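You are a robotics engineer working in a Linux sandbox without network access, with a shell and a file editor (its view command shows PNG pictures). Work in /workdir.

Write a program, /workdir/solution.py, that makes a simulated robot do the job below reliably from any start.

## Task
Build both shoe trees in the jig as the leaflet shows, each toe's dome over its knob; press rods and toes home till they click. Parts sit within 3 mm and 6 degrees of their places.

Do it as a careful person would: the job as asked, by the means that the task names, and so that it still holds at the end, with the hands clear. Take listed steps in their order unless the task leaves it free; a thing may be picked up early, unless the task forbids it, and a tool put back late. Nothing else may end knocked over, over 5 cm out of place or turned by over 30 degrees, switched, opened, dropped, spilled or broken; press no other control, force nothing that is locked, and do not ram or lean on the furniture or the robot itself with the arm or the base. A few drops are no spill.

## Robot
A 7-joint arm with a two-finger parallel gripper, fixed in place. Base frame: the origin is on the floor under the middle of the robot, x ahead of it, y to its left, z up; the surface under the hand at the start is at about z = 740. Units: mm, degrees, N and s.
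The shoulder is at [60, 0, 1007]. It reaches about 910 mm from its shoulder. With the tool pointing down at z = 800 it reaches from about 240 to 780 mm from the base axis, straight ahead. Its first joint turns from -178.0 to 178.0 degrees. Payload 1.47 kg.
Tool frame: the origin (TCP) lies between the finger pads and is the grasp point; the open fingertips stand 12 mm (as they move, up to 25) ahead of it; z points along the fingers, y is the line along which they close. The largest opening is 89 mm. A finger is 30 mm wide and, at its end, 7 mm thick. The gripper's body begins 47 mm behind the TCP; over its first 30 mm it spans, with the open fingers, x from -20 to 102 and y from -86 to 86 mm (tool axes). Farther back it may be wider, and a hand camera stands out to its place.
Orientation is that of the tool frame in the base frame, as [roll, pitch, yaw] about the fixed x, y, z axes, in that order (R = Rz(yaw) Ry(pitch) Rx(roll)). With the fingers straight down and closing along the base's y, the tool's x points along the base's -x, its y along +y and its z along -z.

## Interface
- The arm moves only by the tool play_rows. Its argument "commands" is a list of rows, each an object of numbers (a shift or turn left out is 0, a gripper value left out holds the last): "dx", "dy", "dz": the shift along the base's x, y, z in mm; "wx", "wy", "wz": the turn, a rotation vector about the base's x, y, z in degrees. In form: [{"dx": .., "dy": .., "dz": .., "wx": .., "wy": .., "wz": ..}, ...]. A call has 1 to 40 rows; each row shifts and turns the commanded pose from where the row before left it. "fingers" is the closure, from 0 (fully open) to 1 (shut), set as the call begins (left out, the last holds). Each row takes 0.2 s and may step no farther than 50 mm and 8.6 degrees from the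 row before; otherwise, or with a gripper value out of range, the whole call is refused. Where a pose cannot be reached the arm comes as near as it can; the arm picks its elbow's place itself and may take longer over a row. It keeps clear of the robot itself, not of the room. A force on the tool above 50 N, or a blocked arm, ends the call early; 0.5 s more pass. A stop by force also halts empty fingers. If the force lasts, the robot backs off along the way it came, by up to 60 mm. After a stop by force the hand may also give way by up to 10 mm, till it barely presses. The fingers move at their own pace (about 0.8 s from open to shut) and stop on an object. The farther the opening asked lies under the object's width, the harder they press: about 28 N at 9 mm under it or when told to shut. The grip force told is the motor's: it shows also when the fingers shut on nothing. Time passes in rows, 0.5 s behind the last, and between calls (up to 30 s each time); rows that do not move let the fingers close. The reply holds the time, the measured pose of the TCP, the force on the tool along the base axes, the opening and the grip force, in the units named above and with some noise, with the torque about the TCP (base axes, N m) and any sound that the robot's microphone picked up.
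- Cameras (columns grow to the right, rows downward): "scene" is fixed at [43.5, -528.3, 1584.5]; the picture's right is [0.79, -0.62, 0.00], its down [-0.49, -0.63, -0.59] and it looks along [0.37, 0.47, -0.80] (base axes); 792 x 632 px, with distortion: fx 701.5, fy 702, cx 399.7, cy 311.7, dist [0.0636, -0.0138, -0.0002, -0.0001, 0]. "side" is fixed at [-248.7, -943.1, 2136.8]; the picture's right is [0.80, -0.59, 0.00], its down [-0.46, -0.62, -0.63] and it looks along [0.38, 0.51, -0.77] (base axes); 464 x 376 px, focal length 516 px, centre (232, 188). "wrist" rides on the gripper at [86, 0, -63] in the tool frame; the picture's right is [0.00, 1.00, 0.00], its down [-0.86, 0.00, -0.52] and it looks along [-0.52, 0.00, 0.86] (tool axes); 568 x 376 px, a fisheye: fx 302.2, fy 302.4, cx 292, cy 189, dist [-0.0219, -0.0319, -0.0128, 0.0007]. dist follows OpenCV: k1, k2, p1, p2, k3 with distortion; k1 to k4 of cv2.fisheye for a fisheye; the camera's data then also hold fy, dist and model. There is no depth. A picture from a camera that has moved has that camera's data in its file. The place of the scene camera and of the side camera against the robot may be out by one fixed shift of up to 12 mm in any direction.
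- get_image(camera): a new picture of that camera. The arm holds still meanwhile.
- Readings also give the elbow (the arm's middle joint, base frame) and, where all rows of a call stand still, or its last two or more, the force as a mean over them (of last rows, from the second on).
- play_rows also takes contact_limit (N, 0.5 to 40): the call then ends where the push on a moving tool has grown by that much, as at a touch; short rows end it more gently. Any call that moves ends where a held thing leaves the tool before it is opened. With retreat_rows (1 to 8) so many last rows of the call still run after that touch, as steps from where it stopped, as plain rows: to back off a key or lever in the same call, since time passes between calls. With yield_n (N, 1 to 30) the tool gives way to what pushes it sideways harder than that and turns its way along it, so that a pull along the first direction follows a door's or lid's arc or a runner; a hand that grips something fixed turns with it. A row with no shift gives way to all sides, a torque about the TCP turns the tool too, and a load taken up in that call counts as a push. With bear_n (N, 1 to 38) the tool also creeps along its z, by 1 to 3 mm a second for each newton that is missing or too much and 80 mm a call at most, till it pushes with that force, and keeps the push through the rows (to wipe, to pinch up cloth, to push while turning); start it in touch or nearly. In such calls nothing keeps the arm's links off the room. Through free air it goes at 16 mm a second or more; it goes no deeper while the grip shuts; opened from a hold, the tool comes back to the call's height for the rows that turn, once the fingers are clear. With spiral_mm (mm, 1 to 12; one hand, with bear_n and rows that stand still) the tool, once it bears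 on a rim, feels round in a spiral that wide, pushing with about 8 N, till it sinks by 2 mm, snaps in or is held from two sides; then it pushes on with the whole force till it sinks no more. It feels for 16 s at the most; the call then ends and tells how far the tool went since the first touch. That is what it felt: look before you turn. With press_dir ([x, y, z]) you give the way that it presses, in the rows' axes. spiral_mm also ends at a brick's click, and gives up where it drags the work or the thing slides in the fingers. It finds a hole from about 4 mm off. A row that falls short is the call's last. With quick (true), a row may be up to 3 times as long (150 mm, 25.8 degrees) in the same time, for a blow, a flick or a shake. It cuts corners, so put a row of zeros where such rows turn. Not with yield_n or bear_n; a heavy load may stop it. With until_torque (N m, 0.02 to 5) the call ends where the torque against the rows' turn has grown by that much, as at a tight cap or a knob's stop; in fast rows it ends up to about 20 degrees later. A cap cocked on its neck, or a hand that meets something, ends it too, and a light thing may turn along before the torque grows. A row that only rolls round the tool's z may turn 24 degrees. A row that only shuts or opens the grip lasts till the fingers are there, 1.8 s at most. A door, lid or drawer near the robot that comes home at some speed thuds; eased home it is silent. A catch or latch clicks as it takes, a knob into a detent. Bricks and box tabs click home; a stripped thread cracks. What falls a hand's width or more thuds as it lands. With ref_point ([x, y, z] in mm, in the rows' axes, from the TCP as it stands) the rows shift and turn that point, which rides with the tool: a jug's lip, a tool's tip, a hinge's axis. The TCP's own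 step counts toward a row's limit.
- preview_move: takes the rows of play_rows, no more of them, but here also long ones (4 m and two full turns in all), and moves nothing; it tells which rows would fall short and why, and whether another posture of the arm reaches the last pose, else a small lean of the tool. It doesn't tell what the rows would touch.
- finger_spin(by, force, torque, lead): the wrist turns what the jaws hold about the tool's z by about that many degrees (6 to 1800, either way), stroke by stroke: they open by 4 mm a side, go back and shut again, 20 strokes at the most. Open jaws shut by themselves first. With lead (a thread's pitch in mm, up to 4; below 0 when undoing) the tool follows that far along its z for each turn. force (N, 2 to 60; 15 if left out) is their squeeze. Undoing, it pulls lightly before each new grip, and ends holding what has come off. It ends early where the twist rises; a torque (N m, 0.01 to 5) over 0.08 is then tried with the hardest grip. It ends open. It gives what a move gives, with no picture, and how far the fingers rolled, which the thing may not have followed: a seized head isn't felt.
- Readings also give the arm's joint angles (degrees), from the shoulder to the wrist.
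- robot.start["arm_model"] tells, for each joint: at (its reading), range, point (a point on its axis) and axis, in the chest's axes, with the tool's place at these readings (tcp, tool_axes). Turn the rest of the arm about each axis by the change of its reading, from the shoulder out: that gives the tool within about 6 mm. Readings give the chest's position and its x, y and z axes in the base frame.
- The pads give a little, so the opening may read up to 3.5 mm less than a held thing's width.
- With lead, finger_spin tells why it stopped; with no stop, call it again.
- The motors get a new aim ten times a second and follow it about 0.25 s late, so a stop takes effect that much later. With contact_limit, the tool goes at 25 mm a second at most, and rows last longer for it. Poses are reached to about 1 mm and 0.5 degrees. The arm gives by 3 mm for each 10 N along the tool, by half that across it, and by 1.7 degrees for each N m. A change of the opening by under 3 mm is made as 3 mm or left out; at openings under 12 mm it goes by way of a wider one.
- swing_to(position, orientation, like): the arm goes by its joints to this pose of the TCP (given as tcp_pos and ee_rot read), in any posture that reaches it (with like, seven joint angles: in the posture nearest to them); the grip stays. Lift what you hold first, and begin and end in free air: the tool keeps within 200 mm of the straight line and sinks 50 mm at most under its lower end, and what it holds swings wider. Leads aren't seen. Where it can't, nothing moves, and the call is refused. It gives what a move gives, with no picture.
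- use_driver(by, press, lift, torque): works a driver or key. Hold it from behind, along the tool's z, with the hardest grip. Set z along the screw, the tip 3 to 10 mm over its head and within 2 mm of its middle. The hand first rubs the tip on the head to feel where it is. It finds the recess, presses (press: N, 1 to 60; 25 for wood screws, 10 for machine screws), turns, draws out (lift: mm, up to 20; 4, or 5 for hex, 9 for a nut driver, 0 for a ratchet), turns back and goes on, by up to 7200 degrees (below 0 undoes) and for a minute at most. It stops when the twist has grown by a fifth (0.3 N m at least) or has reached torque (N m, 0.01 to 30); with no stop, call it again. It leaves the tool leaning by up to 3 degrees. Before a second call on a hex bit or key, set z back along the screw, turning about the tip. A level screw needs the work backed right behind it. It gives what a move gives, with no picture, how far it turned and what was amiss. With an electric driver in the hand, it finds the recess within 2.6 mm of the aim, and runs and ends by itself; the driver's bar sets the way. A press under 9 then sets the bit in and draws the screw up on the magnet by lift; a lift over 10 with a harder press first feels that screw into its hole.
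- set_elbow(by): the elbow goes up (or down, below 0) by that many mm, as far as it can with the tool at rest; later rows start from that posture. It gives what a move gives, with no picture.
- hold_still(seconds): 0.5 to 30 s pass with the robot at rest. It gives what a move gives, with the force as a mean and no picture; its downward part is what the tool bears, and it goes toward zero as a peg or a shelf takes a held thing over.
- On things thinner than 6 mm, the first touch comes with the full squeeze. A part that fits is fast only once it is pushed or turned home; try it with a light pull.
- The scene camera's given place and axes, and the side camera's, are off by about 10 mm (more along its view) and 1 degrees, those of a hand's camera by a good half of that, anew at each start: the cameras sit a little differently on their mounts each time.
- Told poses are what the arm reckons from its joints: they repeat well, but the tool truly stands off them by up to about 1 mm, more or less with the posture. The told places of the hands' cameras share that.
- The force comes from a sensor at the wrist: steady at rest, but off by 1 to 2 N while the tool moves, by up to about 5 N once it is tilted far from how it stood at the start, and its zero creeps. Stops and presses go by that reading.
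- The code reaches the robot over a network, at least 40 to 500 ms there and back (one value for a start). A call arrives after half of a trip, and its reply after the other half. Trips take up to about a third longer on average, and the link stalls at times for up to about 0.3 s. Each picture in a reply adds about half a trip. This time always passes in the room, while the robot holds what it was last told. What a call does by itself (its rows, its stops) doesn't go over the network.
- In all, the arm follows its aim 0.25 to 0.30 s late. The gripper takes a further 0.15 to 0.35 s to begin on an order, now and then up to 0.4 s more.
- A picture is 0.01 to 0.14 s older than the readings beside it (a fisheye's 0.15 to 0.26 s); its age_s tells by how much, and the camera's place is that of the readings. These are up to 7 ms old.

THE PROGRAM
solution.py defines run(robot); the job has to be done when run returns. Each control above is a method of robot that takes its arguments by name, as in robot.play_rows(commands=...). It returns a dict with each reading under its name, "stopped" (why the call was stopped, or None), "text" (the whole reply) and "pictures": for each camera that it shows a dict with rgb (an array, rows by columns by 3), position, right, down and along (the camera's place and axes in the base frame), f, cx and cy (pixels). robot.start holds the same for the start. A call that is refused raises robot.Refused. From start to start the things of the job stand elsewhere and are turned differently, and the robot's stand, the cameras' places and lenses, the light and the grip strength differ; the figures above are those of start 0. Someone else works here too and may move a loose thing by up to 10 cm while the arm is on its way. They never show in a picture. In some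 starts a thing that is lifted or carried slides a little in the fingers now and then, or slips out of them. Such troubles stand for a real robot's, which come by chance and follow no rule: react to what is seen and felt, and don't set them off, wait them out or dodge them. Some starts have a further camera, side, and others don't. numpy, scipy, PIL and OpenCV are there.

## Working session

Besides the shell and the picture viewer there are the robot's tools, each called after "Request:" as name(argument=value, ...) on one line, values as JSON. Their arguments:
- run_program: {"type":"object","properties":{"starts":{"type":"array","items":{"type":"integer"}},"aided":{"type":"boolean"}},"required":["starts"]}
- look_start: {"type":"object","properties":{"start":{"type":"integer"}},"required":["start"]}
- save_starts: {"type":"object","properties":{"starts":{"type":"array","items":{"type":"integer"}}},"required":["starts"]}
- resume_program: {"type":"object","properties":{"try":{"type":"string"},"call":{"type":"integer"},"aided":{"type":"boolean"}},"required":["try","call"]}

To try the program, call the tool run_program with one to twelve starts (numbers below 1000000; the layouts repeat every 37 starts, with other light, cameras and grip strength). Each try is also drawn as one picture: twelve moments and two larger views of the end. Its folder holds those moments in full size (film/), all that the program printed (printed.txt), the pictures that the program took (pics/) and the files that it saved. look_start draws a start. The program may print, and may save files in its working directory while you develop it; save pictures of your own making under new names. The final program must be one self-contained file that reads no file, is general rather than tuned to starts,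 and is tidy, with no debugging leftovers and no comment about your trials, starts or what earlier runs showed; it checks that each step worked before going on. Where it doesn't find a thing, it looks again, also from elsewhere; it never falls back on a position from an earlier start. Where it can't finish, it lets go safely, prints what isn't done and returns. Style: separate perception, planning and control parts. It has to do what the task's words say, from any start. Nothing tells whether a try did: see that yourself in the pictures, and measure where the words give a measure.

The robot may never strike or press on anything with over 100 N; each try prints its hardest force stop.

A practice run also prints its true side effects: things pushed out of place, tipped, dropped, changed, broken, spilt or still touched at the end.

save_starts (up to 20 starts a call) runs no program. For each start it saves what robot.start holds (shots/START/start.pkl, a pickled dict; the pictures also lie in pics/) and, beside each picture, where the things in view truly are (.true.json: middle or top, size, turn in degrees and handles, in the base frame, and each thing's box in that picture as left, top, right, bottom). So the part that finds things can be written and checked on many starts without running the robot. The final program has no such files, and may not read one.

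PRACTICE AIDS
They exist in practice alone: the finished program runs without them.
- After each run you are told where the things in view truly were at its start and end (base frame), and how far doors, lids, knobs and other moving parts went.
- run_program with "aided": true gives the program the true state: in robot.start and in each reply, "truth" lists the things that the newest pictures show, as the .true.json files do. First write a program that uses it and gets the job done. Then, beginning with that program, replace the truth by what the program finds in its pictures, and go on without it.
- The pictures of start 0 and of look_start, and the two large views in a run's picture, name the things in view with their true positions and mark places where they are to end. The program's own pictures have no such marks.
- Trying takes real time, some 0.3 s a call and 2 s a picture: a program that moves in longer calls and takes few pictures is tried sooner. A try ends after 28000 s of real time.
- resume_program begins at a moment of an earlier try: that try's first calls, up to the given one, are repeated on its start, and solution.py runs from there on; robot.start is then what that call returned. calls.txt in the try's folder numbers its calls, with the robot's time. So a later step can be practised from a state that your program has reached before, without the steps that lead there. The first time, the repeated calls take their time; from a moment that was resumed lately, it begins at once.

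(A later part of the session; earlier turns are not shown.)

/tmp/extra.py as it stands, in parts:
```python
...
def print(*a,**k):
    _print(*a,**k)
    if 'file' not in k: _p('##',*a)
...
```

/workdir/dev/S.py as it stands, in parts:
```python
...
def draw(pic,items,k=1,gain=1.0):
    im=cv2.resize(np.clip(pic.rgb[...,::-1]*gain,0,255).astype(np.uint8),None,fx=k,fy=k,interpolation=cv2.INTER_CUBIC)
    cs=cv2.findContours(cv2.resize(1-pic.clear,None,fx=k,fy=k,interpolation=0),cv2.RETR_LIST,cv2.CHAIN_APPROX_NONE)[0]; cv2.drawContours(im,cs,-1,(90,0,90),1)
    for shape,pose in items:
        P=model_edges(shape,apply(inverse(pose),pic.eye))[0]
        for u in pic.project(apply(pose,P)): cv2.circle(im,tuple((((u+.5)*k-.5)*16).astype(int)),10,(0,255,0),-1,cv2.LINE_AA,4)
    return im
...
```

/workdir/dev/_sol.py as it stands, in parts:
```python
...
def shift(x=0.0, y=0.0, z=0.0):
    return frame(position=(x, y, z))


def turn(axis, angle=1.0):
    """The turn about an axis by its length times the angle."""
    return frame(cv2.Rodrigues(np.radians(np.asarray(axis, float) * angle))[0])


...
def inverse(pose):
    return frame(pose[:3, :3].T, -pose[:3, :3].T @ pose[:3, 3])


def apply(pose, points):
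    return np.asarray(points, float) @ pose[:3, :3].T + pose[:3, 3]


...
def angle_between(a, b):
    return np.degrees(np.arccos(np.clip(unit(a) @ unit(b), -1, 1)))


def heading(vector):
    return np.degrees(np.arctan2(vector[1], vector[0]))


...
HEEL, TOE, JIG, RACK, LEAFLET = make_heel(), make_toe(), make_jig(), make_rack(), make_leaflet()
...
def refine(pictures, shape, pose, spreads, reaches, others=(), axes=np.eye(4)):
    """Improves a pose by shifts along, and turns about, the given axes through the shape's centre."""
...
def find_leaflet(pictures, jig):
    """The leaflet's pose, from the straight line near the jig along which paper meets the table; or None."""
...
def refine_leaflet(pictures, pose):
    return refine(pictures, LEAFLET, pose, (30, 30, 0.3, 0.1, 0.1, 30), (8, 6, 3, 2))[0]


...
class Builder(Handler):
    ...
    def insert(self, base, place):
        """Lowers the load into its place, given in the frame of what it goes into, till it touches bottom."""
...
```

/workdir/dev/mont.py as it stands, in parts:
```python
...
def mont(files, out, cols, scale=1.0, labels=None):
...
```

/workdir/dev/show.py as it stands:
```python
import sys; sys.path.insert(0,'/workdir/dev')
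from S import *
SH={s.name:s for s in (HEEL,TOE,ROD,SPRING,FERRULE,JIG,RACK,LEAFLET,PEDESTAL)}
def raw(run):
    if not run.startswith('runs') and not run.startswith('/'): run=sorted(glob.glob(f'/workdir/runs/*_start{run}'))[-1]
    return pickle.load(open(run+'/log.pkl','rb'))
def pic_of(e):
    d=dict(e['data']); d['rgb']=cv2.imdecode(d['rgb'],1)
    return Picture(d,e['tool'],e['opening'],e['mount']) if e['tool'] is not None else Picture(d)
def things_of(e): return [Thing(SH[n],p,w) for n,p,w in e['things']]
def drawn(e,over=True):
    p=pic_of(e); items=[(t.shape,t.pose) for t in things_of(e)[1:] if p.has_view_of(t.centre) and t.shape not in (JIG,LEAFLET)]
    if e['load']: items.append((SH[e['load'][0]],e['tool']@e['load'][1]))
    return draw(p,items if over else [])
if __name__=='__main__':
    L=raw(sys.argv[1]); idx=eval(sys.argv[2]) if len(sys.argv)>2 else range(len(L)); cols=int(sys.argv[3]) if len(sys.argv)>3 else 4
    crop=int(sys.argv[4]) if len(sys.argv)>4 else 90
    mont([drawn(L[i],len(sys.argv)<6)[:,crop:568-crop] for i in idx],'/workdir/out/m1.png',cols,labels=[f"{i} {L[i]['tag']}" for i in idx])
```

```bash
cd /workdir && python3 - <<'E'
from PIL import Image
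names=['346','349','356','358','360','366']
ims=[Image.open(f'runs/038_start221/pics/{n}_wrist.png') for n in names]
W,H=ims[0].size
M=Image.new('RGB',(W*3,H*2))
for i,im in enumerate(ims): M.paste(im,((i%3)*W,(i//3)*H))
M.save('out/m1.png')
E
grep -n "" runs/038_start221/trace.txt | tail -45 | cut -c1-200
```

```text
1:517   #1 confirm<search rack [ 0.6 -1.4  0.  -0.  -0.  -0.1 -0. ] 0.92 57
2:517   #1 confirm<search toe [ 0.2  0.1  0.1  0.2 -1.1 -0.1 -0.1] 0.98 259
3:517   #1 confirm<search ferrule [ 0.4 -0.2 -0.  -0.  -0.   0.  -0.1] 1.0 34
4:517   #1 confirm<search ferrule [ 0.3 -0.3 -0.   0.   0.   0.  -0.2] 1.0 15
5:517    explain rod [571.8 497.3 743.5] [-0.  1. -0.] 0.78
6:532    explain rod [572.1 496.5 743.5] [-0.  1. -0.] 0.82
7:542   #6 confirm rod [ 1.4  1.3 -0.1 -0.  -0.   0.1 -0. ] 0.97 85
8:542 ## ends [[3.8, -2.5, 3.5], [112.7, 2.3, 3.5]]
9:542 ## 0 inf
10:542 ## 10 inf
11:542 ## -10 inf
12:542 ## 15 inf
13:542 ## -15 inf
14:544    set_opening [572.9 491.1 871.1] F [ 0.3  0.1 -0.1] w 0.0   
15:555    feel [512.7 539.9 764.8] F [ 0.4 -0.4  1. ] w 0.0 stopped in row 24: TOUCH  
16:580   #11 confirm<search rack [-0.2  0.3 -0.   0.   0.   0.1 -0.1] 0.97 55
17:580   #11 confirm<search toe [-0.2  0.1 -0.3 -0.2  0.1 -0.2 -0. ] 0.98 268
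18:580   #11 confirm<search ferrule [ 0.1  0.4 -0.  -0.   0.   0.  -0.1] 1.0 36
19:580   #11 confirm<search ferrule [ 0.2  0.3 -0.  -0.   0.   0.  -0.1] 0.96 33
20:580    explain rod [585.4 481.9 743.5] [ 0.  1. -0.] 0.88
21:594    explain rod [585.4 482.1 743.5] [ 0.  1. -0.] 0.87
22:594 ## ends [[-15.8, -0.6, 3.5], [93.1, 4.3, 3.5]]
23:594 ## None
```

View /workdir/out/m1.png

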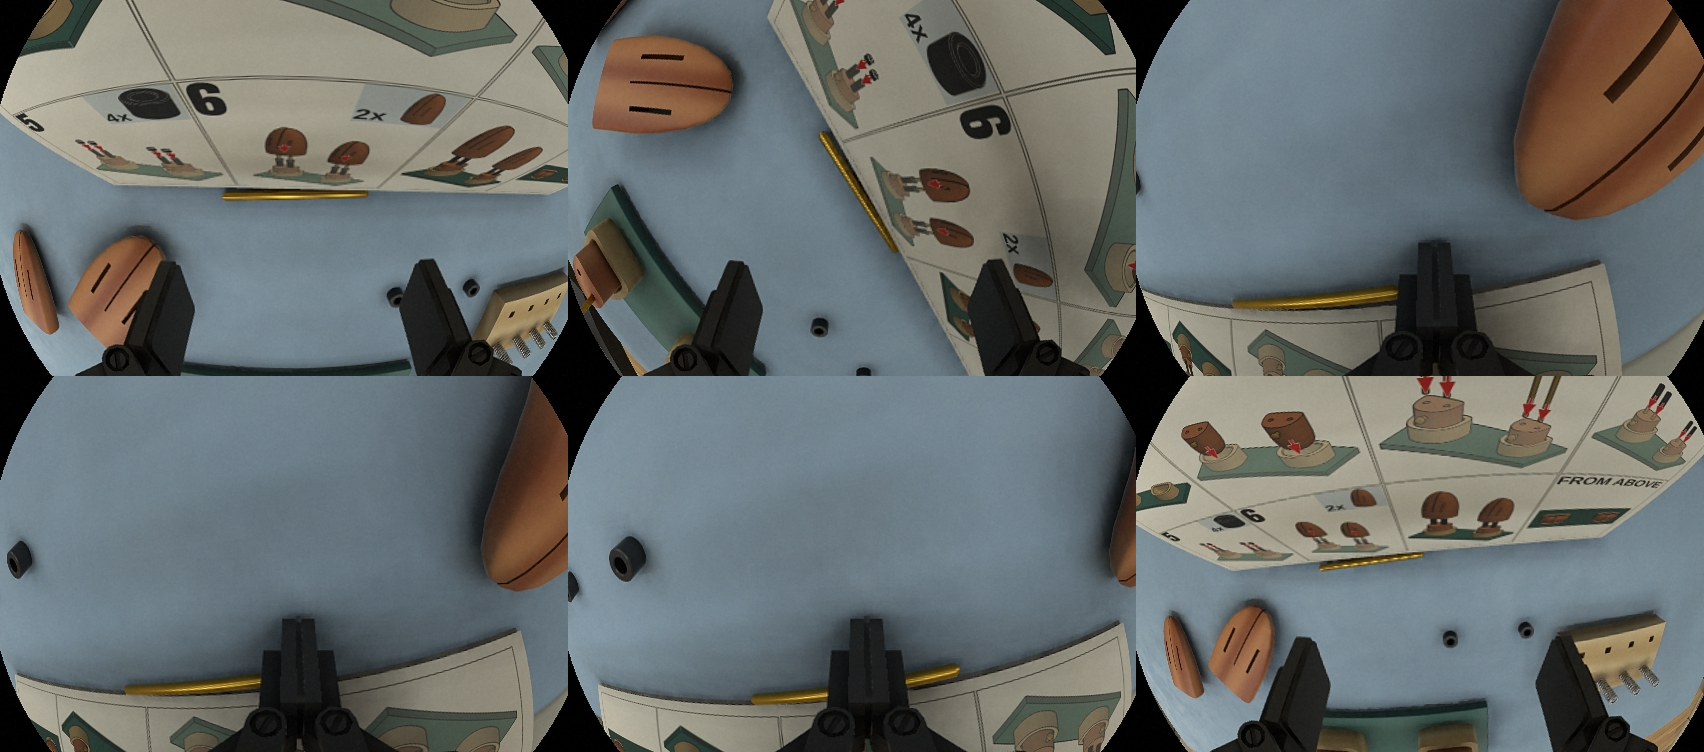

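```bash
cd /workdir && cat src/c_see.py
```

```text
# ======================================================================================
# Perception
# ======================================================================================

MOUNT = frame(np.array([[0, -0.85604, -0.51691], [1, 0, 0], [0, -0.51691, 0.85604]]), (86.2, 0, -63.7))
WIDE_OPEN = 88.8


def fingertip(opening):
    """How far the fingertips stand ahead of the TCP; they swing forward as they shut."""
    return float(np.interp(opening, (0, 10, 22, 45, 67, 89), (23.5, 24.0, 24.2, 22.7, 18.3, 11.5)))


class Lens:
    """Maps points in a camera's frame to pixels, and pixels to rays."""

    def __init__(self, data):
        self.focal = np.array([data['f'], data.get('fy', data['f'])])
        self.middle = np.array([data['cx'], data['cy']])
        self.fisheye = data.get('model') == 'fisheye'
        dist = np.asarray(data.get('dist', np.zeros(5)), float)
        self.terms = np.r_[dist[3::-1], 1] if self.fisheye else np.r_[dist[4], dist[1], dist[0], 1]

    def project(self, points):
        off_axis = np.hypot(points[..., 0], points[..., 1]) + 1e-9
        r = np.minimum(np.arctan2(off_axis, points[..., 2]), 1.25)
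        r = r if self.fisheye else np.tan(r)
        return points[..., :2] * (r * np.polyval(self.terms, r * r) / off_axis)[..., None] * self.focal + self.middle

    def rays(self, pixels):
        xy = (np.asarray(pixels, float) - self.middle) / self.focal
        seen = np.linalg.norm(xy, axis=-1, keepdims=True) + 1e-9
        r = seen
        for _ in range(8):
            r = np.minimum(seen / np.polyval(self.terms, r * r), 1.25)
        angle = r if self.fisheye else np.arctan(r)
        return np.concatenate([xy / seen * np.sin(angle), np.cos(angle)], -1)


class Picture:
    """One picture with its camera's pose, and which of its pixels show the room and not the hand."""

    def __init__(self, data, tool=None, opening=None, mount_error=np.eye(4)):
        self.rgb = np.asarray(data['rgb'], np.float32)
        self.lens = Lens(data)
        axes = Rotation.from_matrix(np.array([data['right'], data['down'], data['along']]).T).as_matrix()
        self.told = frame(axes, data['position'])
        self.tool = None
        if tool is not None:
            self.tool = frame(axes @ MOUNT[:3, :3].T, tool[:3, 3])
            self.told = self.tool @ MOUNT
        self.opening = opening
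        self._masks = None
        self.correct(mount_error)

    def correct(self, mount_error):
        self.pose = self.told @ mount_error
        self.eye = self.pose[:3, 3]
        self.clear = np.ones(self.rgb.shape[:2], np.uint8)
        if self.lens.fisheye:
            rows, columns = np.indices(self.clear.shape)
            self.clear[np.hypot(columns - self.lens.middle[0], rows - self.lens.middle[1]) > 283] = 0
        if self.tool is not None:
            self._hide_fingers()

    def _hide_fingers(self):
        tip, inner = fingertip(self.opening), self.opening / 2
        parts = (((inner, inner + 7), (tip - 45, tip)), ((inner, inner + 13), (tip - 45, tip - 15)),
                 ((inner, inner + 24), (tip - 60, tip - 36)))
        for side, (ys, zs) in itertools.product((-1, 1), parts):
            corners = list(itertools.product((-16, 16), side * np.array(ys), zs))
            self.clear[self.covered([apply(self.tool, corners)], 2)] = 0

    def covered(self, solids, margin=0):
        """The pixels that convex solids cover."""
        mask = np.zeros(self.rgb.shape[:2], np.uint8)
        for points in solids:
            outline = self.project(along_loop(rim_of(points, self.eye), count=60)[0]).round().astype(np.int32)
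            cv2.fillPoly(mask, [outline], 1)
            cv2.polylines(mask, [outline], True, 1, 2 * margin + 1)
        return mask > 0

    def project(self, points):
        return self.lens.project(apply(inverse(self.pose), points))

    def on_level(self, pixels, z):
        """Where the rays through these pixels meet the level plane at height z."""
        rays = self.lens.rays(pixels) @ self.pose[:3, :3].T
        return self.eye + rays * ((z - self.eye[2]) / np.minimum(rays[..., 2:], -1e-3))

    def sample(self, image, pixels, outside=0):
        columns, rows = np.moveaxis(np.rint(pixels).astype(int), -1, 0)
        inside = (columns >= 0) & (columns < image.shape[1]) & (rows >= 0) & (rows < image.shape[0])
        return np.where(inside, image[rows * inside, columns * inside], outside)

    def shows(self, points):
        return self.sample(self.clear, self.project(points)) > 0

    def has_view_of(self, point):
        return bool(self.shows(point)) and angle_between(point - self.eye, self.pose[:3, 2]) < 48

    def mask(self, *colours):
        if self._masks is None:
            self._masks = colour_masks(self.rgb)
        return np.any([self._masks[colour] for colour in colours], axis=0)


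def relief(image):
    """How far each pixel stands out from the median around it; warm light on the table, which looks grey, does not."""
    levels = np.clip(128 + 128 * (image - np.median(image)), 0, 255).astype(np.uint8)
    return (levels.astype(np.float32) - cv2.medianBlur(levels, 61)) / 128


def colour_masks(rgb):
    """Sorts pixels by their colour against the table top, the bluest large surface; that takes out the light's tint."""
    logs = np.log(cv2.GaussianBlur(rgb, (0, 0), 0.9) + 4)
    red, blue, light = logs[..., 0] - logs[..., 1], logs[..., 2] - logs[..., 1], logs.mean(2)
    lit = light >= min(3.8, np.median(light))
    bluest = lit & (np.abs(blue - red - np.percentile((blue - red)[lit], 93)) < 0.08)
    red, blue, level = red - np.median(red[bluest]), blue - np.median(blue[bluest]), np.median(light[bluest])
    table = (np.hypot(red, blue) < 0.09) & (light > level - 0.6)
    weight = cv2.blur(table.astype(np.float32), (61, 61))
    around = (cv2.blur(light * table, (61, 61)) + 0.02 * level) / (weight + 0.02)
    ruddy = red > 0.19 - 0.55 * blue
    dark = (light < around - 0.42) & (np.hypot(red - 0.08, blue + 0.08) < 0.2)
    warm = (red > 0.2) & (blue < -0.3)
    streaks = warm & (cv2.morphologyEx(warm.astype(np.uint8), cv2.MORPH_OPEN, np.ones((7, 7), np.uint8)) == 0)
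    grey = ~table & ~dark & (np.hypot(red - 0.15, blue + 0.15) < 0.14)
    return dict(table=table & ~dark, dark=dark, grey=grey,
                green=(red < -0.08) & (blue < -0.09) & (red + blue < -0.27),
                wood=ruddy & (red > 0.33) & (red < 0.4 - 1.1 * blue),
                beige=~ruddy & warm & (blue > -0.68),
                brass=~ruddy & (red > 0.1) & ((blue <= -0.68) | streaks),        # blur pales a thin rod
                steel=grey & (np.sqrt(relief(red) ** 2 + relief(blue) ** 2 + relief(light / 3) ** 2) > 0.07))


# ---- Fitting a shape to the edges in pictures ----------------------------------------

# For each cue, the weights of log red, green and blue in a measure that falls across its outline.
CUES = dict(wood=(1, -1, 0), green=(-1, 1, 0), beige=(0.6, 0.2, -0.8), brass=(0, 0.6, -0.6),
            paper=(0.8, 0, -0.5), dark=(-0.15, -0.15, -0.15), any=(0, 0, 0))


def rim_of(points, eye):
    """The corners of a convex solid that make its outline as seen from the eye, in order."""
    ahead = unit(points.mean(0) - eye)
    right = unit(np.cross(ahead, X if abs(ahead[0]) < 0.7 else Y))
    rays = points - eye
    flat = np.c_[rays @ right, rays @ np.cross(ahead, right)] / np.maximum(rays @ ahead, 1.0)[:, None]
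    return points[cv2.convexHull(np.float32(flat * 1000), returnPoints=False).ravel()]


def along_loop(corners, step=None, count=None):
    """Evenly spaced points on a closed outline, with its direction at each."""
    sides = np.roll(corners, -1, 0) - corners
    ends = np.cumsum(np.linalg.norm(sides, axis=1) + 1e-9)
    count = count or max(8, int(ends[-1] / step))
    at = (np.arange(count) + 0.5) * ends[-1] / count
    side = np.searchsorted(ends, at)
    direction = unit(sides[side])
    return corners[side] + sides[side] - direction * (ends[side] - at)[:, None], direction


def behind(points, rim, eye):
    """Which of the points lie, as seen from the eye, inside the outline given by a rim."""
    planes = unit(np.cross(rim - eye, np.roll(rim, -1, 0) - eye))
    planes *= np.sign(planes @ (rim.mean(0) - eye))[:, None]
    return (unit(points - eye) @ planes.T).min(1) > -0.006


def model_edges(shape, eye):
    """Points on the edges that show from the eye, each edge's direction, a point inside it, and its cue."""
    step = max(0.012 * distance(eye, shape.centre), 1.0)
    rims = [rim_of(points, eye) for points, _ in shape.solids]
    found = []
    for k, (solid, cue) in enumerate(shape.solids):
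        points, directions = along_loop(rims[k], step)
        keep = np.ones(len(points), bool)
        for other in set(range(len(rims))) - {k}:
            if other > 0 or shape is HEEL:
                keep &= ~behind(points, rims[other], eye)
        found.append((points[keep], directions[keep], solid.mean(0), cue))
    for marking in shape.markings:
        middle = marking.corners.mean(0)
        if unit(eye - middle) @ marking.normal > 0.3:
            found.append((*along_loop(marking.corners, step * 0.7), middle, marking.cue))
    return [np.vstack([np.broadcast_to(CUES[part[3]] if k == 3 else part[k], part[0].shape) for part in found])
            for k in range(4)]


def find_edges(picture, pixels, normals, cues, reach):
    """Looks along each normal for the edge that suits the cue: its offset in pixels, and whether there is one."""
    steps = np.arange(-reach - 3, reach + 3.01, 0.5)
    grid = (pixels[:, None] + normals[:, None] * steps[None, :, None]).astype(np.float32)
    across = (normals[:, None, ::-1] * (1, -1)).astype(np.float32)
    colours = sum(cv2.remap(picture.rgb, grid + k * across, None, cv2.INTER_LINEAR, borderMode=cv2.BORDER_REPLICATE)
                  for k in (-1, 0, 1)) / 3
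    slope = np.linalg.norm(gaussian_filter1d(colours, 1.5, axis=1, order=1), axis=2)
    logs = np.log(gaussian_filter1d(colours, 1.0, axis=1) + 6)
    change = logs[:, 2:-10] - logs[:, 10:-2]
    fall = np.where(cues.any(1)[:, None], np.einsum('nsc,nc->ns', change, cues), np.abs(change).mean(2) / 2)
    inner = slope[:, 6:-6]
    peaks = (inner >= slope[:, 5:-7]) & (inner >= slope[:, 7:-5]) & (fall > 0.05)
    merit = peaks * np.sqrt(inner) * np.minimum(fall, 0.25) * (1 - 0.5 * (steps[6:-6] / reach) ** 2)
    best, rows = merit.argmax(1) + 6, np.arange(len(pixels))
    left, top, right = slope[rows, best - 1], slope[rows, best], slope[rows, best + 1]
    offsets = steps[best] + 0.5 * np.clip(0.5 * (left - right) / (left - 2 * top + right - 1e-9), -1, 1)
    return offsets, (merit.max(1) > 0) & (picture.sample(picture.clear, pixels + normals * offsets[:, None]) > 0)


@dataclass
class Match:
    """The edges of one shape found in one picture."""
    points: np.ndarray
    pixels: np.ndarray
    normals: np.ndarray
    sought: int


def blocked(eye, points, things):
    """Which points are hidden from the eye by the boxes of things."""
    hidden = np.zeros(len(points), bool)
    for pose, half in (box for thing in things for box in thing.boxes):
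        start, ends = apply(inverse(pose), eye), apply(inverse(pose), points)
        crossings = (np.array([-half, half])[:, None] - start) / (ends - start + 1e-9)
        enter, leave = crossings.min(0).max(1), crossings.max(0).min(1)
        hidden |= (enter < leave) & (enter < 1) & (leave > 0)
    return hidden


def match_edges(picture, shape, in_camera, reach, others=()):
    points, directions, insides, cues = model_edges(shape, inverse(in_camera)[:3, 3])
    pixels, ahead, inside = (picture.lens.project(apply(in_camera, p))
                             for p in (points, points + 0.2 * directions, insides))
    normals = unit((ahead - pixels)[:, ::-1] * (1, -1))
    normals *= np.where(np.sum(normals * (pixels - inside), 1) < 0, -1, 1)[:, None]
    seen = np.all([picture.sample(picture.clear, pixels + k * normals) > 0 for k in (-2, 0, 2)], axis=0)
    seen &= ~blocked(picture.eye, apply(picture.pose @ in_camera, points), others)
    points, pixels, normals, cues = points[seen], pixels[seen], normals[seen], cues[seen]
    if not seen.any():
        return Match(points, pixels, normals, 0)
    offsets, found = find_edges(picture, pixels, normals, cues, reach)
    return Match(points[found], (pixels + normals * offsets[:, None])[found], normals[found], len(points))


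@dataclass
class Fit:
    values: np.ndarray
    support: float             # the share of the edges in view that were found where they should be
    edges: int                 # how many edge points those are
    sought: int                # and how many were in view


def fit_edges(pictures, shape, in_cameras, spreads, reaches, start=None, others=()):
    """Finds the parameters that lay a shape on its edges in each picture.

    in_cameras(values) gives the shape's pose in each camera; spreads tells how far each value may be from 0.
    One more value is fitted along with them: by how many pixels blur makes outlines look wider.
    """
    spreads = np.r_[spreads, 0.4]
    values = np.zeros(len(spreads)) if start is None else np.r_[start, 0]

    def misses(at):
        offsets = [np.sum((picture.lens.project(apply(pose, match.points)) - match.pixels) * match.normals, 1)
                   for picture, pose, match in zip(pictures, in_cameras(at), matches)]
        return at[-1] + np.concatenate(offsets)

    for reach in reaches:
        matches = [match_edges(picture, shape, pose, reach, others)
                   for picture, pose in zip(pictures, in_cameras(values))]
        miss = misses(values)
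        slopes = np.array([(misses(values + 0.01 * step) - miss) / 0.01 for step in np.eye(len(values))]).T
        step = np.zeros(len(values))
        for scale in np.geomspace(reach / 2, max(0.5, reach / 6), 5):
            weights = 1 / (1 + ((miss + slopes @ step) / scale) ** 2) / max(1.0, reach / 4) ** 2
            firmness = slopes.T @ (slopes * weights[:, None]) + np.diag(spreads ** -2.0)
            step = -np.linalg.solve(firmness, slopes.T @ (weights * miss) + values / spreads ** 2)
        values = np.r_[(values + step)[:-1], np.clip(values[-1] + step[-1], -1, 1)]
    good, sought = float(np.sum(1 / (1 + (misses(values) / 1.5) ** 4))), sum(match.sought for match in matches)
    return Fit(values, good / max(1, sought), int(good), sought)


def coiling(picture, pose, others=()):
    """How clearly, from 0 to 1, a picture shows the stripes of a spring's coils at a pose."""
    centre, axis = pose[:3, 3], pose[:3, 2]
    across = unit(np.cross(axis, centre - picture.eye))
    points = centre + np.arange(-18, 18, 0.4)[:, None] * axis + np.linspace(-4.5, 4.5, 5)[:, None, None] * across
    light = np.log(cv2.remap(picture.rgb, np.float32(picture.project(points)), None, cv2.INTER_LINEAR).mean(2) + 20)
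    stripes = np.abs(gaussian_filter1d(light, 1) - gaussian_filter1d(light, 5))
    hidden = blocked(picture.eye, points.reshape(-1, 3), others).reshape(stripes.shape)
    stripes = stripes[picture.shows(points) & ~hidden]
    return np.interp(np.percentile(stripes, 60), (0.015, 0.06), (0, 1)) if len(stripes) > 100 else 0.0


def refine(pictures, shape, pose, spreads, reaches, others=(), axes=np.eye(4)):
    """Improves a pose by shifts along, and turns about, the given axes through the shape's centre."""
    pivot = frame(axes[:3, :3], apply(pose, shape.centre))
    rest = inverse(pivot) @ pose
    to_cameras = [inverse(picture.pose) @ pivot for picture in pictures]
    fit = fit_edges(pictures, shape, lambda values: [to_camera @ nudge(values) @ rest for to_camera in to_cameras],
                    spreads, reaches, others=others)
    pose = pivot @ nudge(fit.values) @ rest
    if shape.round and np.abs(apply(pose, shape.points) - apply(shape.settled(pose), shape.points)).max() < 2.5:
        pose = shape.settled(pose)
    if shape is SPRING:        # its outline is ragged, so its coils count too
        beside = [other for other in others if distance(other.centre[:2], pose[:2, 3]) > 5]
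        fit.support += 0.5 * (1 - fit.support) * np.mean([coiling(picture, pose, beside) for picture in pictures])
    return pose, fit


def calibrate(pictures, jig_pose, mount_error):
    """Finds how the hand's camera sits on its mount, and the jig's pose, from several pictures of the jig."""
    known = np.r_[mount_error[:3, 3], rotation_between(np.eye(4), mount_error)]
    views = [inverse(picture.told) @ jig_pose for picture in pictures]

    def in_cameras(values):
        return [inverse(nudge(values[:6] + values[12 + 6 * k:18 + 6 * k])) @ view @ nudge(values[6:12])
                for k, view in enumerate(views)]

    of_mount, of_jig = [10, 10, 10, 1, 1, 1], [30, 30, 1.0, 0.05, 0.05, 10]
    of_each_view = [0.3, 0.3, 0.3, 0.04, 0.04, 0.04]
    spreads = np.r_[of_mount, of_jig, of_each_view * len(views)]
    fit = fit_edges(pictures, JIG, in_cameras, spreads, (30, 20, 10, 5, 3, 2, 2),
                    np.r_[known, np.zeros(len(spreads) - 6)])
    return nudge(fit.values[:6]), jig_pose @ nudge(fit.values[6:12]), fit


# ---- Finding things without knowing where they are -----------------------------------

def blobs(mask, smallest):
    """The connected patches of a mask, each with its holes filled, as (pixels, outline)."""
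    closed = cv2.morphologyEx(mask.astype(np.uint8), cv2.MORPH_CLOSE, np.ones((3, 3), np.uint8))
    for outline in cv2.findContours(closed, cv2.RETR_EXTERNAL, cv2.CHAIN_APPROX_NONE)[0]:
        if cv2.contourArea(outline) >= smallest:
            yield cv2.drawContours(np.zeros_like(closed), [outline], -1, 1, -1)


def guesses(picture, patch, shape, rest, level, count):
    """The poses of a shape, resting on a level in a given way, whose outlines lie best on a patch's rim."""
    unknown = picture.clear == 0
    inward = cv2.distanceTransform(patch, cv2.DIST_L2, 3)
    outward = cv2.distanceTransform(((patch == 0) & ~unknown).astype(np.uint8), cv2.DIST_L2, 3)
    inside = np.argwhere(patch)[:, ::-1]
    middle = inside.mean(0)
    seeds = inside[((inside - inside[0]) % max(1, int(np.sqrt(len(inside)) / 14)) == 0).all(1)]
    height = apply(shape.resting(rest, 0, 0, 0, level), shape.centre)[2]
    spot = picture.on_level(middle, height)
    size = shape.radius * picture.lens.focal[0] / distance(picture.eye, spot)
    cost = np.where(unknown, 0.1, np.minimum(inward / size, 0.2) + np.minimum(2 * outward / size, 0.6))
    found = []
    for yaw in range(0, shape.turn_range(rest), 12):
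        rim = rim_of(apply(shape.resting(rest, *spot[:2], yaw, level), shape.points), picture.eye)
        outline = along_loop(picture.project(rim), count=36)[0] - middle
        costs = picture.sample(cost, seeds[:, None] + outline, 0.15).mean(1)
        found.append((costs.min(), *picture.on_level(seeds[costs.argmin()], height)[:2], yaw))
    chosen = []
    for guess in sorted(found):
        if all(abs(wrap(other[3] - guess[3])) > 30 for other in chosen):
            chosen.append(guess)
    return [shape.resting(rest, *guess[1:], level) for guess in chosen[:count]]


def find_jig(picture):
    """The best pose for the jig in a picture, with its fit; None where nothing green is of its size."""
    green = picture.mask('green') & (picture.clear > 0)
    near_green = cv2.dilate(green.astype(np.uint8), np.ones((7, 7), np.uint8))
    best = None
    for patch in blobs(near_green, 300):
        spots = picture.on_level(np.argwhere((patch > 0) & green)[:, ::-1], TABLE_Z + PLATE_HEIGHT)
        middle, sides, angle = cv2.minAreaRect(np.float32(spots[:, :2]))
        if not (150 < max(sides) < 330 and 70 < min(sides) < 170):
            continue
        for yaw in angle + np.array([0, 180]) + (90 if sides[1] > sides[0] else 0):
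            pose, fit = refine([picture], JIG, shift(*middle, TABLE_Z) @ turn(Z, yaw),
                               (30, 30, 10, 0.5, 0.5, 20), (16, 8, 4, 3, 2))
            if best is None or fit.support > best[1].support:
                best = shift(*pose[:2, 3], TABLE_Z) @ turn(Z, heading(pose[:, 0])), fit
    return best


def find_table(pictures):
    """The outline of the blue table top, as far as the pictures show it."""
    spots = []
    for picture in pictures:
        blue = cv2.erode((picture.mask('table') & (picture.clear > 0)).astype(np.uint8), np.ones((9, 9), np.uint8))
        for patch in blobs(blue, 15000):
            spots.append(picture.on_level(np.argwhere(patch)[::7, ::-1], TABLE_Z))
    return cv2.convexHull(np.float32(np.vstack(spots)[:, :2])) if spots else None


def inside_by(outline, point):
    return cv2.pointPolygonTest(outline, (float(point[0]), float(point[1])), True)


def find_leaflet(pictures, jig):
    """The leaflet's pose, from the straight line near the jig along which paper meets the table; or None."""
    spots = []
    for picture in pictures:
        by_table = cv2.dilate(picture.mask('table').astype(np.uint8), np.ones((5, 5), np.uint8)) > 0
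        paper = cv2.morphologyEx(picture.mask('grey').astype(np.uint8), cv2.MORPH_OPEN, np.ones((3, 3), np.uint8))
        for patch in blobs(paper & picture.clear, 1200):
            spots.append(picture.on_level(np.argwhere((patch > 0) & by_table)[:, ::-1], TABLE_Z))
    if not spots:
        return None
    spots = np.unique((np.vstack(spots) / 3).round(), axis=0) * 3
    best = 25, None
    for yaw in np.arange(-40, 40):
        local = apply(inverse(jig @ turn(Z, yaw)), spots)
        for y in np.arange(-330, -70, 3):
            cells = np.unique((local[np.abs(local[:, 1] - y) < 3, 0] / 6).round()) * 6
            cells = cells[np.abs(cells - np.median(cells)) < 0.75 * LEAFLET_WIDTH] if len(cells) else cells
            if len(cells) > best[0]:
                foot = shift((cells[1] + cells[-2]) / 2, y, LEAFLET_FOOT)
                best = len(cells), jig @ turn(Z, yaw) @ foot @ turn(X, LEAFLET_LEAN)
    return None if best[1] is None else refine_leaflet(pictures, best[1])


def refine_leaflet(pictures, pose):
    return refine(pictures, LEAFLET, pose, (30, 30, 0.3, 0.1, 0.1, 30), (8, 6, 3, 2))[0]


def overlap(thing, other):
    """Whether either thing has its middle inside the other."""
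    return any(np.all((low <= point) & (point <= high))
               for a, b in ((thing, other), (other, thing))
               for point in [apply(inverse(a.pose), b.centre)] for low, high in a.shape.boxes)


def patches_of(picture, shapes, solids, outline, level):
    """The patches within an outline that have the shapes' colour and about their size, and are none of the solids."""
    colours = picture.mask(*shapes[0].colours) & (picture.clear > 0) & ~picture.covered(solids, 2)
    for patch in blobs(colours, 12):
        middle = np.argwhere(patch)[:, ::-1].mean(0)
        spot = picture.on_level(middle, level + 15)
        area = patch.sum() * (distance(spot, picture.eye) / picture.lens.focal[0]) ** 2
        slant = angle_between(spot - picture.eye, -Z)
        of_size = any(0.3 * shape.coloured < area / shape.area < 3.5 for shape in shapes)
        if of_size and slant < 62 and inside_by(outline, spot) > -25:
            yield slant, picture, patch


def explain(pictures, picture, patch, shapes, known, level):
    """The thing, on a level or propped up from it, that best accounts for a patch; and how well, from 0 to 1."""
    def judged(shape, rest, pose, views, reaches, propped=False):
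        spreads = (30, 30, 15, 15, 15, 30) if propped else shape.freedom(pose)
        pose, fit = refine(views, shape, pose, spreads, reaches, known * (len(views) > 1))
        outline = picture.covered(Thing(shape, pose).solids) & (picture.clear > 0)
        shared = np.sum(outline & (patch > 0))
        expected = max(1, shared, outline.sum() * (shape.coloured if rest == 'upright' else 1))
        likeness = (shared / expected * shared / patch.sum()) ** 0.35
        if distance(picture.eye, pose[:3, 3]) > 260:
            odds = 1.0 if rest == 'upright' else shape.toppled
        else:
            odds = 0.7 + 0.3 * coiling(picture, pose) if shape is SPRING and rest != 'upright' else 1.0
        return fit.support * likeness * odds - 0.08 * propped, shape, rest, pose

    def score_of(trial):
        return trial[0]

    trials = [judged(shape, rest, pose, [picture], (8, 4, 2)) for shape in shapes for rest in shape.rests
              for pose in guesses(picture, patch, shape, rest, level, 8 if shape is HEEL and rest == 'upright' else 2)]
    best = sorted(trials, key=score_of)[-4:]
    views = [view for view in pictures if view is picture or view.has_view_of(best[-1][3][:3, 3])]
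    trials = [judged(*trial[1:], views, (4, 2)) for trial in best]
    if len(views) > 1 and max(map(score_of, trials)) < 0.8:
        trials += [judged(*trial[1:], views, (20, 12, 8, 4, 2), propped=True)
                   for trial in best[-2:] if trial[1] not in (FERRULE, RACK)]
    score, shape, _, pose = max(trials, key=score_of)
    return Thing(shape, pose, level=level), score


def find_things(pictures, shapes, known, table, supports=()):
    """The things of these shapes, all of one colour, that rest on the table or on the supports; the surest first."""
    found = []
    for support in (None, *supports):
        outline, level = table, TABLE_Z
        if support:
            outline, level = cv2.convexHull(np.float32(support.solids[0][:, :2])), support.solids[0][:, 2].max()
        solids = [solid for thing in known for solid in thing.screens[thing is support:]]
        patches = [patch for picture in pictures for patch in patches_of(picture, shapes, solids, outline, level)]
        for _, picture, patch in sorted(patches, key=lambda entry: entry[0]):
            taken = picture.covered([solid for thing, score in found if score > 0.7 for solid in thing.solids], 2)
            if np.sum(patch & ~taken) > 0.35 * patch.sum():
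                found.append(explain(pictures, picture, patch & ~taken, shapes, known, level))
    chosen = []
    for thing, score in sorted(found, key=lambda entry: -entry[1]):
        if score > 0.55 and not any(overlap(thing, other) for other in known + chosen):
            chosen.append(thing)
    return chosen


def presence(pictures, thing):
    """The share of a thing's outline, as far as it is in view, that has its colour in the best of the pictures."""
    shares = []
    for picture in pictures:
        outline = picture.covered(thing.solids) & (picture.clear > 0)
        if picture.has_view_of(thing.centre) and outline.any():
            shares.append(picture.mask(*thing.shape.colours)[outline].mean())
    return float(np.mean(shares)) if shares else 0.0


def racked(shape, rack):
    """The rods or springs as they would stand in the rack."""
    y, z = (-RACK_ROW, 5 + ROD_LENGTH / 2) if shape is ROD else (RACK_ROW, RACK_HEIGHT + SPRING_LENGTH / 2)
    return [Thing(shape, rack @ shift(x, y, z), 'racked') for x in RACK_PLACES]


def find_rack(pictures, known, table):
    """The rack, turned so that its rods are in the right row; or None."""
    for rack in find_things(pictures, [RACK], known, table):
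        rack.pose = max((rack.pose, rack.pose @ turn(Z, 180)),
                        key=lambda pose: sum(presence(pictures, rod) for rod in racked(ROD, pose)))
        return rack
    return None
```

```bash
cd /workdir && cat dev/S.py dev/log.py dev/build.py dev/ed.py; cat src/a_base.py
```

```text
import sys,glob,json,pickle,time; sys.path.insert(0,'/workdir/dev')
import build
open('/workdir/dev/_sol.py','w').write(build.source())
from _sol import *
import _sol
from mont import mont
from truth import truth,start
np.set_printoptions(suppress=True,precision=2,linewidth=200)
def draw(pic,items,k=1,gain=1.0):
    im=cv2.resize(np.clip(pic.rgb[...,::-1]*gain,0,255).astype(np.uint8),None,fx=k,fy=k,interpolation=cv2.INTER_CUBIC)
    cs=cv2.findContours(cv2.resize(1-pic.clear,None,fx=k,fy=k,interpolation=0),cv2.RETR_LIST,cv2.CHAIN_APPROX_NONE)[0]; cv2.drawContours(im,cs,-1,(90,0,90),1)
    for shape,pose in items:
        P=model_edges(shape,apply(inverse(pose),pic.eye))[0]
        for u in pic.project(apply(pose,P)): cv2.circle(im,tuple((((u+.5)*k-.5)*16).astype(int)),10,(0,255,0),-1,cv2.LINE_AA,4)
    return im
def tool_of(r): return frame(Rotation.from_euler('xyz',r['ee_rot'],degrees=True).as_matrix(),r['tcp_pos'])
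import pickle as _pk, sys as _sys, time as _tm
np.set_printoptions(suppress=True,precision=1,linewidth=220)
_LOG=[]; _W={}; _OUT=open('trace.txt','w',buffering=1)
def _p(*a): print(f"{_W['w'].hand.reply['t']:.0f}" if 'w' in _W and hasattr(_W['w'],'hand') else '',*a,file=_OUT)
_print=print
def print(*a,**k):
    _print(*a,**k)
    if 'file' not in k: _p('##',*a)
def _stack():
    f=_sys._getframe(2); n=[]
    while f:
        if f.f_code.co_name[0] not in '_<' and f.f_code.co_name!='run': n.append(f.f_code.co_name)
        if f.f_code.co_name=='run': break
        f=f.f_back
    return n
def _wrap(c,n,after=None,before=None):
    o=getattr(c,n) if c else globals()[n]
    def _f(*a,**k):
        if before: before(*a,**k)
        try: r=o(*a,**k)
        except Trouble as e:
            if n in('travel',): _p('  !travel',e,a[1][:3,3],a[1][:3,2].round(2))
            raise
        if after: after(r,*a,**k)
        return r
    setattr(c,n,_f) if c else globals().__setitem__(n,_f)
_wrap(Scout,'__init__',before=lambda s,r:_W.update(w=s))
_gi=None
def _pic(r,h,camera='wrist'):
    w=_W['w']; d=_W['last']; tr=d.get('truth'); d=dict(d['pictures'][camera]); d['rgb']=cv2.imencode('.png',np.asarray(d['rgb']))[1]
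    _LOG.append(dict(tag='<'.join(_stack()[:3]),t=h.reply['t'],data=d,tool=h.pose if camera=='wrist' else None,opening=h.opening,mount=h.mount_error,truth=tr,table=w.table,
        things=[(t.shape.name,t.pose,t.where) for t in w.things],load=w.load and (w.load.shape.name,w.load.pose)))
    if tr and w.load:
        c=apply(h.pose@w.load.pose,w.load.shape.centre); T=tr['things'] if isinstance(tr,dict) else tr
        T=[t for t in T if w.load.shape.name in t['name'].replace('spring ferrule','ferrule')]
        if T:
            t=min(T,key=lambda t:distance(t['centre'],c)); _p('   truth-est(tool)',(np.array(t['centre'])-c)@h.pose[:3,:3],'tilt',t.get('tilt'),round(angle_between((h.pose@w.load.pose)[:3,2],Z),1))
def _picb(h,camera='wrist'):
    if not hasattr(h.robot,'_patched'):
        class R:
            _patched=1
            def __init__(s,r): s.r=r
            def __getattr__(s,n): return getattr(s.r,n)
            def get_image(s,**k): _W['last']=s.r.get_image(**k); return _W['last']
        h.robot=R(h.robot)
_wrap(Hand,'picture',_pic,_picb)
def _rows(r,h,steps,**k):
    st=_stack(); rp=h.reply
    if r or rp.get('heard') or 'press' in st[:1] or 'set_opening' in st[:1] and k.get('fingers')==1:
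        _p('  ','<'.join([s for s in st if s not in('line','follow')][:2]),h.pose[:3,3],'F',h.force,'w',h.opening,(r or '').replace("the force on the tool changed by as much as was asked; the commanded pose now lies on the row's line, as far along as the tool got",'TOUCH')[:150],rp.get('heard',''),h.joints.round() if r and 'blocked' in r else '')
_wrap(Hand,'rows',_rows)
_wrap(Hand,'swing',lambda r,h,*a:_p('   swing',r,h.joints.round()) if not r else None)
def _ref(r,pictures,shape,*a,**k):
    st=_stack()
    if st[0] in('confirm','inspect','measure_load'): _p(f'  #{len(_LOG)-1}','<'.join(st[:2]),shape.name,r[1].values,round(r[1].support,2),r[1].sought)
_wrap(None,'refine',_ref)
_wrap(None,'explain',lambda r,*a:_p('   explain',r[0].shape.name,r[0].centre,r[0].pose[2,:3].round(1),round(r[1],2)) if r[1]>0.3 else None)
_wrap(None,'calibrate',lambda r,*a:_p('cal',r[2].values[:6],round(r[2].support,2)))
_wrap(Scout,'travel')
_wrap(Handler,'approach',before=lambda w,th,tr:_p('approach',th.shape.name,th.centre,'cost',round(tr.cost,1),'final',tr.final,'w',tr.grip.width,'z',tr.tool[:3,2].round(1)))
_wrap(Handler,'put_down',before=lambda w,tool:_p('put_down',(tool@w.load.pose)[:3,3],(tool@w.load.pose)[2,:3].round(1),'z',tool[:3,2].round(1)))
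def _ins(r,w,base,place): _p(' inserted',(inverse(base.pose@place)@w.load_pose())[:3,3],'w',w.hand.opening,'tilt',round(angle_between(w.load_pose()[:3,2],Z),1))
_wrap(Builder,'insert',_ins)
_run=run
def run(robot):
    t0=_tm.process_time()
    try: _run(robot)
    finally:
        _p('END cpu',round(_tm.process_time()-t0)); _pk.dump(_LOG,open('log.pkl','wb'))
_wrap(Handler,'drag',before=lambda w,th:_p('drag',th.shape.name,th.centre))
import glob,sys
def source(extra=None,parts=None):
    s=''.join(open(f).read() for f in sorted(glob.glob('/workdir/src/?_*.py')) if parts is None or f.split('/')[-1][0] in parts)
    return s+('\n\n'+open(extra).read() if extra else '')
if __name__=='__main__':
    open('/workdir/solution.py','w').write(source(sys.argv[1] if len(sys.argv)>1 else None))
def sub(p,a,b,n=1):
    p='/workdir/src/'+p if '/' not in p else p
    s=open(p).read(); assert a in s,(p,a); open(p,'w').write(s.replace(a,b) if n==0 else s.replace(a,b,n))
def between(p,a,b,new):
    p='/workdir/src/'+p if '/' not in p else p
    s=open(p).read(); i=s.index(a); j=s.index(b,i) if b else len(s); open(p,'w').write(s[:i]+new+s[j:])
"""Builds a pair of shoe trees in their jig: heels, rods, springs, ferrules, toes.

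Lengths are in mm, angles in degrees, forces in N. A pose is a 4 x 4 matrix in the base frame.
The parts of this file: geometry, the things' shapes, perception, planning, control, and last the job.
"""
import contextlib
import functools
import itertools
from dataclasses import dataclass, field

import cv2
import numpy as np
from scipy.ndimage import gaussian_filter1d
from scipy.spatial import ConvexHull
from scipy.spatial.transform import Rotation

# ======================================================================================
# Geometry
# ======================================================================================

X, Y, Z = np.eye(3)


def unit(v):
    v = np.asarray(v, float)
    return v / (np.linalg.norm(v, axis=-1, keepdims=True) + 1e-12)


def wrap(angle):
    return (angle + 180.0) % 360.0 - 180.0


def frame(rotation=None, position=(0, 0, 0)):
    pose = np.eye(4)
    if rotation is not None:
        pose[:3, :3] = rotation
    pose[:3, 3] = position
    return pose


def shift(x=0.0, y=0.0, z=0.0):
    return frame(position=(x, y, z))


def turn(axis, angle=1.0):
    """The turn about an axis by its length times the angle."""
    return frame(cv2.Rodrigues(np.radians(np.asarray(axis, float) * angle))[0])


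def nudge(step):
    """The pose made of a shift (first three numbers) and a rotation vector (last three)."""
    return shift(*step[:3]) @ turn(step[3:6])


def inverse(pose):
    return frame(pose[:3, :3].T, -pose[:3, :3].T @ pose[:3, 3])


def apply(pose, points):
    return np.asarray(points, float) @ pose[:3, :3].T + pose[:3, 3]


def moved(pose, by):
    return shift(*by) @ pose


def turned_about(pose, point, rotation_vector):
    return shift(*point) @ turn(rotation_vector) @ shift(*-np.asarray(point)) @ pose


def rotation_between(start, end):
    """The rotation vector, in base axes, that turns one pose's axes into the other's."""
    return Rotation.from_matrix(end[:3, :3] @ start[:3, :3].T).as_rotvec(degrees=True)


def roll_pitch_yaw(pose):
    yaw = heading(pose[:, 0])
    rest = turn(Z, -yaw) @ pose
    return [float(heading(rest[1, 1:3] * (1, -1))), float(heading(rest[[0, 2], 0] * (1, -1))), float(yaw)]


def angle_between(a, b):
    return np.degrees(np.arccos(np.clip(unit(a) @ unit(b), -1, 1)))


def heading(vector):
    return np.degrees(np.arctan2(vector[1], vector[0]))


def distance(a, b):
    return np.linalg.norm(np.asarray(a, float) - b)
```

```bash
cd /workdir && cat > /tmp/t_edge.py <<'E'
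import sys; sys.path.insert(0,'/workdir/dev')
from show import *
L0=raw('runs/037_start221'); L=raw('runs/038_start221'); e=L0[88]
P0=[pic_of(dict(x,mount=e['mount'])) for x in L0[:11]]
jig=things_of(e)[1]
lf=find_leaflet(P0,jig.pose); W=shift(*lf[:2,3],740)@turn(Z,heading(lf[:,0]))
def rel(p): 
    q=inverse(W)@p; return q[:3,3].round(1), round(heading(q[:,0]),2), round(angle_between(q[:3,2],Z),2)
print('wide+close',rel(lf),'refined',rel(refine_leaflet(P0,lf)))
P=[pic_of(x) for x in L]
print([x['tag'] for x in L])
for g in (range(0,8),range(8,11),range(0,16)):
    pose,fit=refine([P[i] for i in g],LEAFLET,lf,(30,30,3,1,1,30),(14,8,6,3,2)); print(list(g),rel(pose),fit.support)
tr=e['truth']; T=tr['things'] if isinstance(tr,dict) else tr
for t in T: print(t['name'],t['centre'],t.get('turn'),t.get('size'), apply(inverse(W),t['centre']).round(1))
ims=[draw(P[i],[(LEAFLET,lf)],2) for i in (6,7,9,10)]
mont([im[250:752,200:1000] for im in ims],'/workdir/out/m1.png',2)
E
python3 /tmp/t_edge.py
```

```text
wide+close (array([0. , 0. , 4.1]), np.float64(-0.0), np.float64(30.63)) refined (array([-0. ,  0.1,  4.2]), np.float64(0.02), np.float64(30.67))
['views<views_of<find_missing', 'views<views_of<find_missing', 'views<views_of<look_closer', 'views<views_of<look_closer', 'views<views_of<look_closer', 'views<views_of', 'views<views_of', '', '', '', 'views<views_of<find_missing', 'views<views_of<find_missing', 'views<views_of<look_closer', 'views<views_of<look_closer', 'views<views_of<look_closer']
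[0, 1, 2, 3, 4, 5, 6, 7] (array([-2.4, -2.1,  4.5]), np.float64(-0.1), np.float64(30.18)) 0.8478717258389695
[8, 9, 10] (array([-1.8, -1.8,  4.8]), np.float64(0.03), np.float64(30.51)) 0.8822643847429098Traceback (most recent call last):
  File "/tmp/t_edge.py", line 13, in <module>
    pose,fit=refine([P[i] for i in g],LEAFLET,lf,(30,30,3,1,1,30),(14,8,6,3,2)); print(list(g),rel(pose),fit.support)
                     ~^^^
IndexError: list index out of range
```

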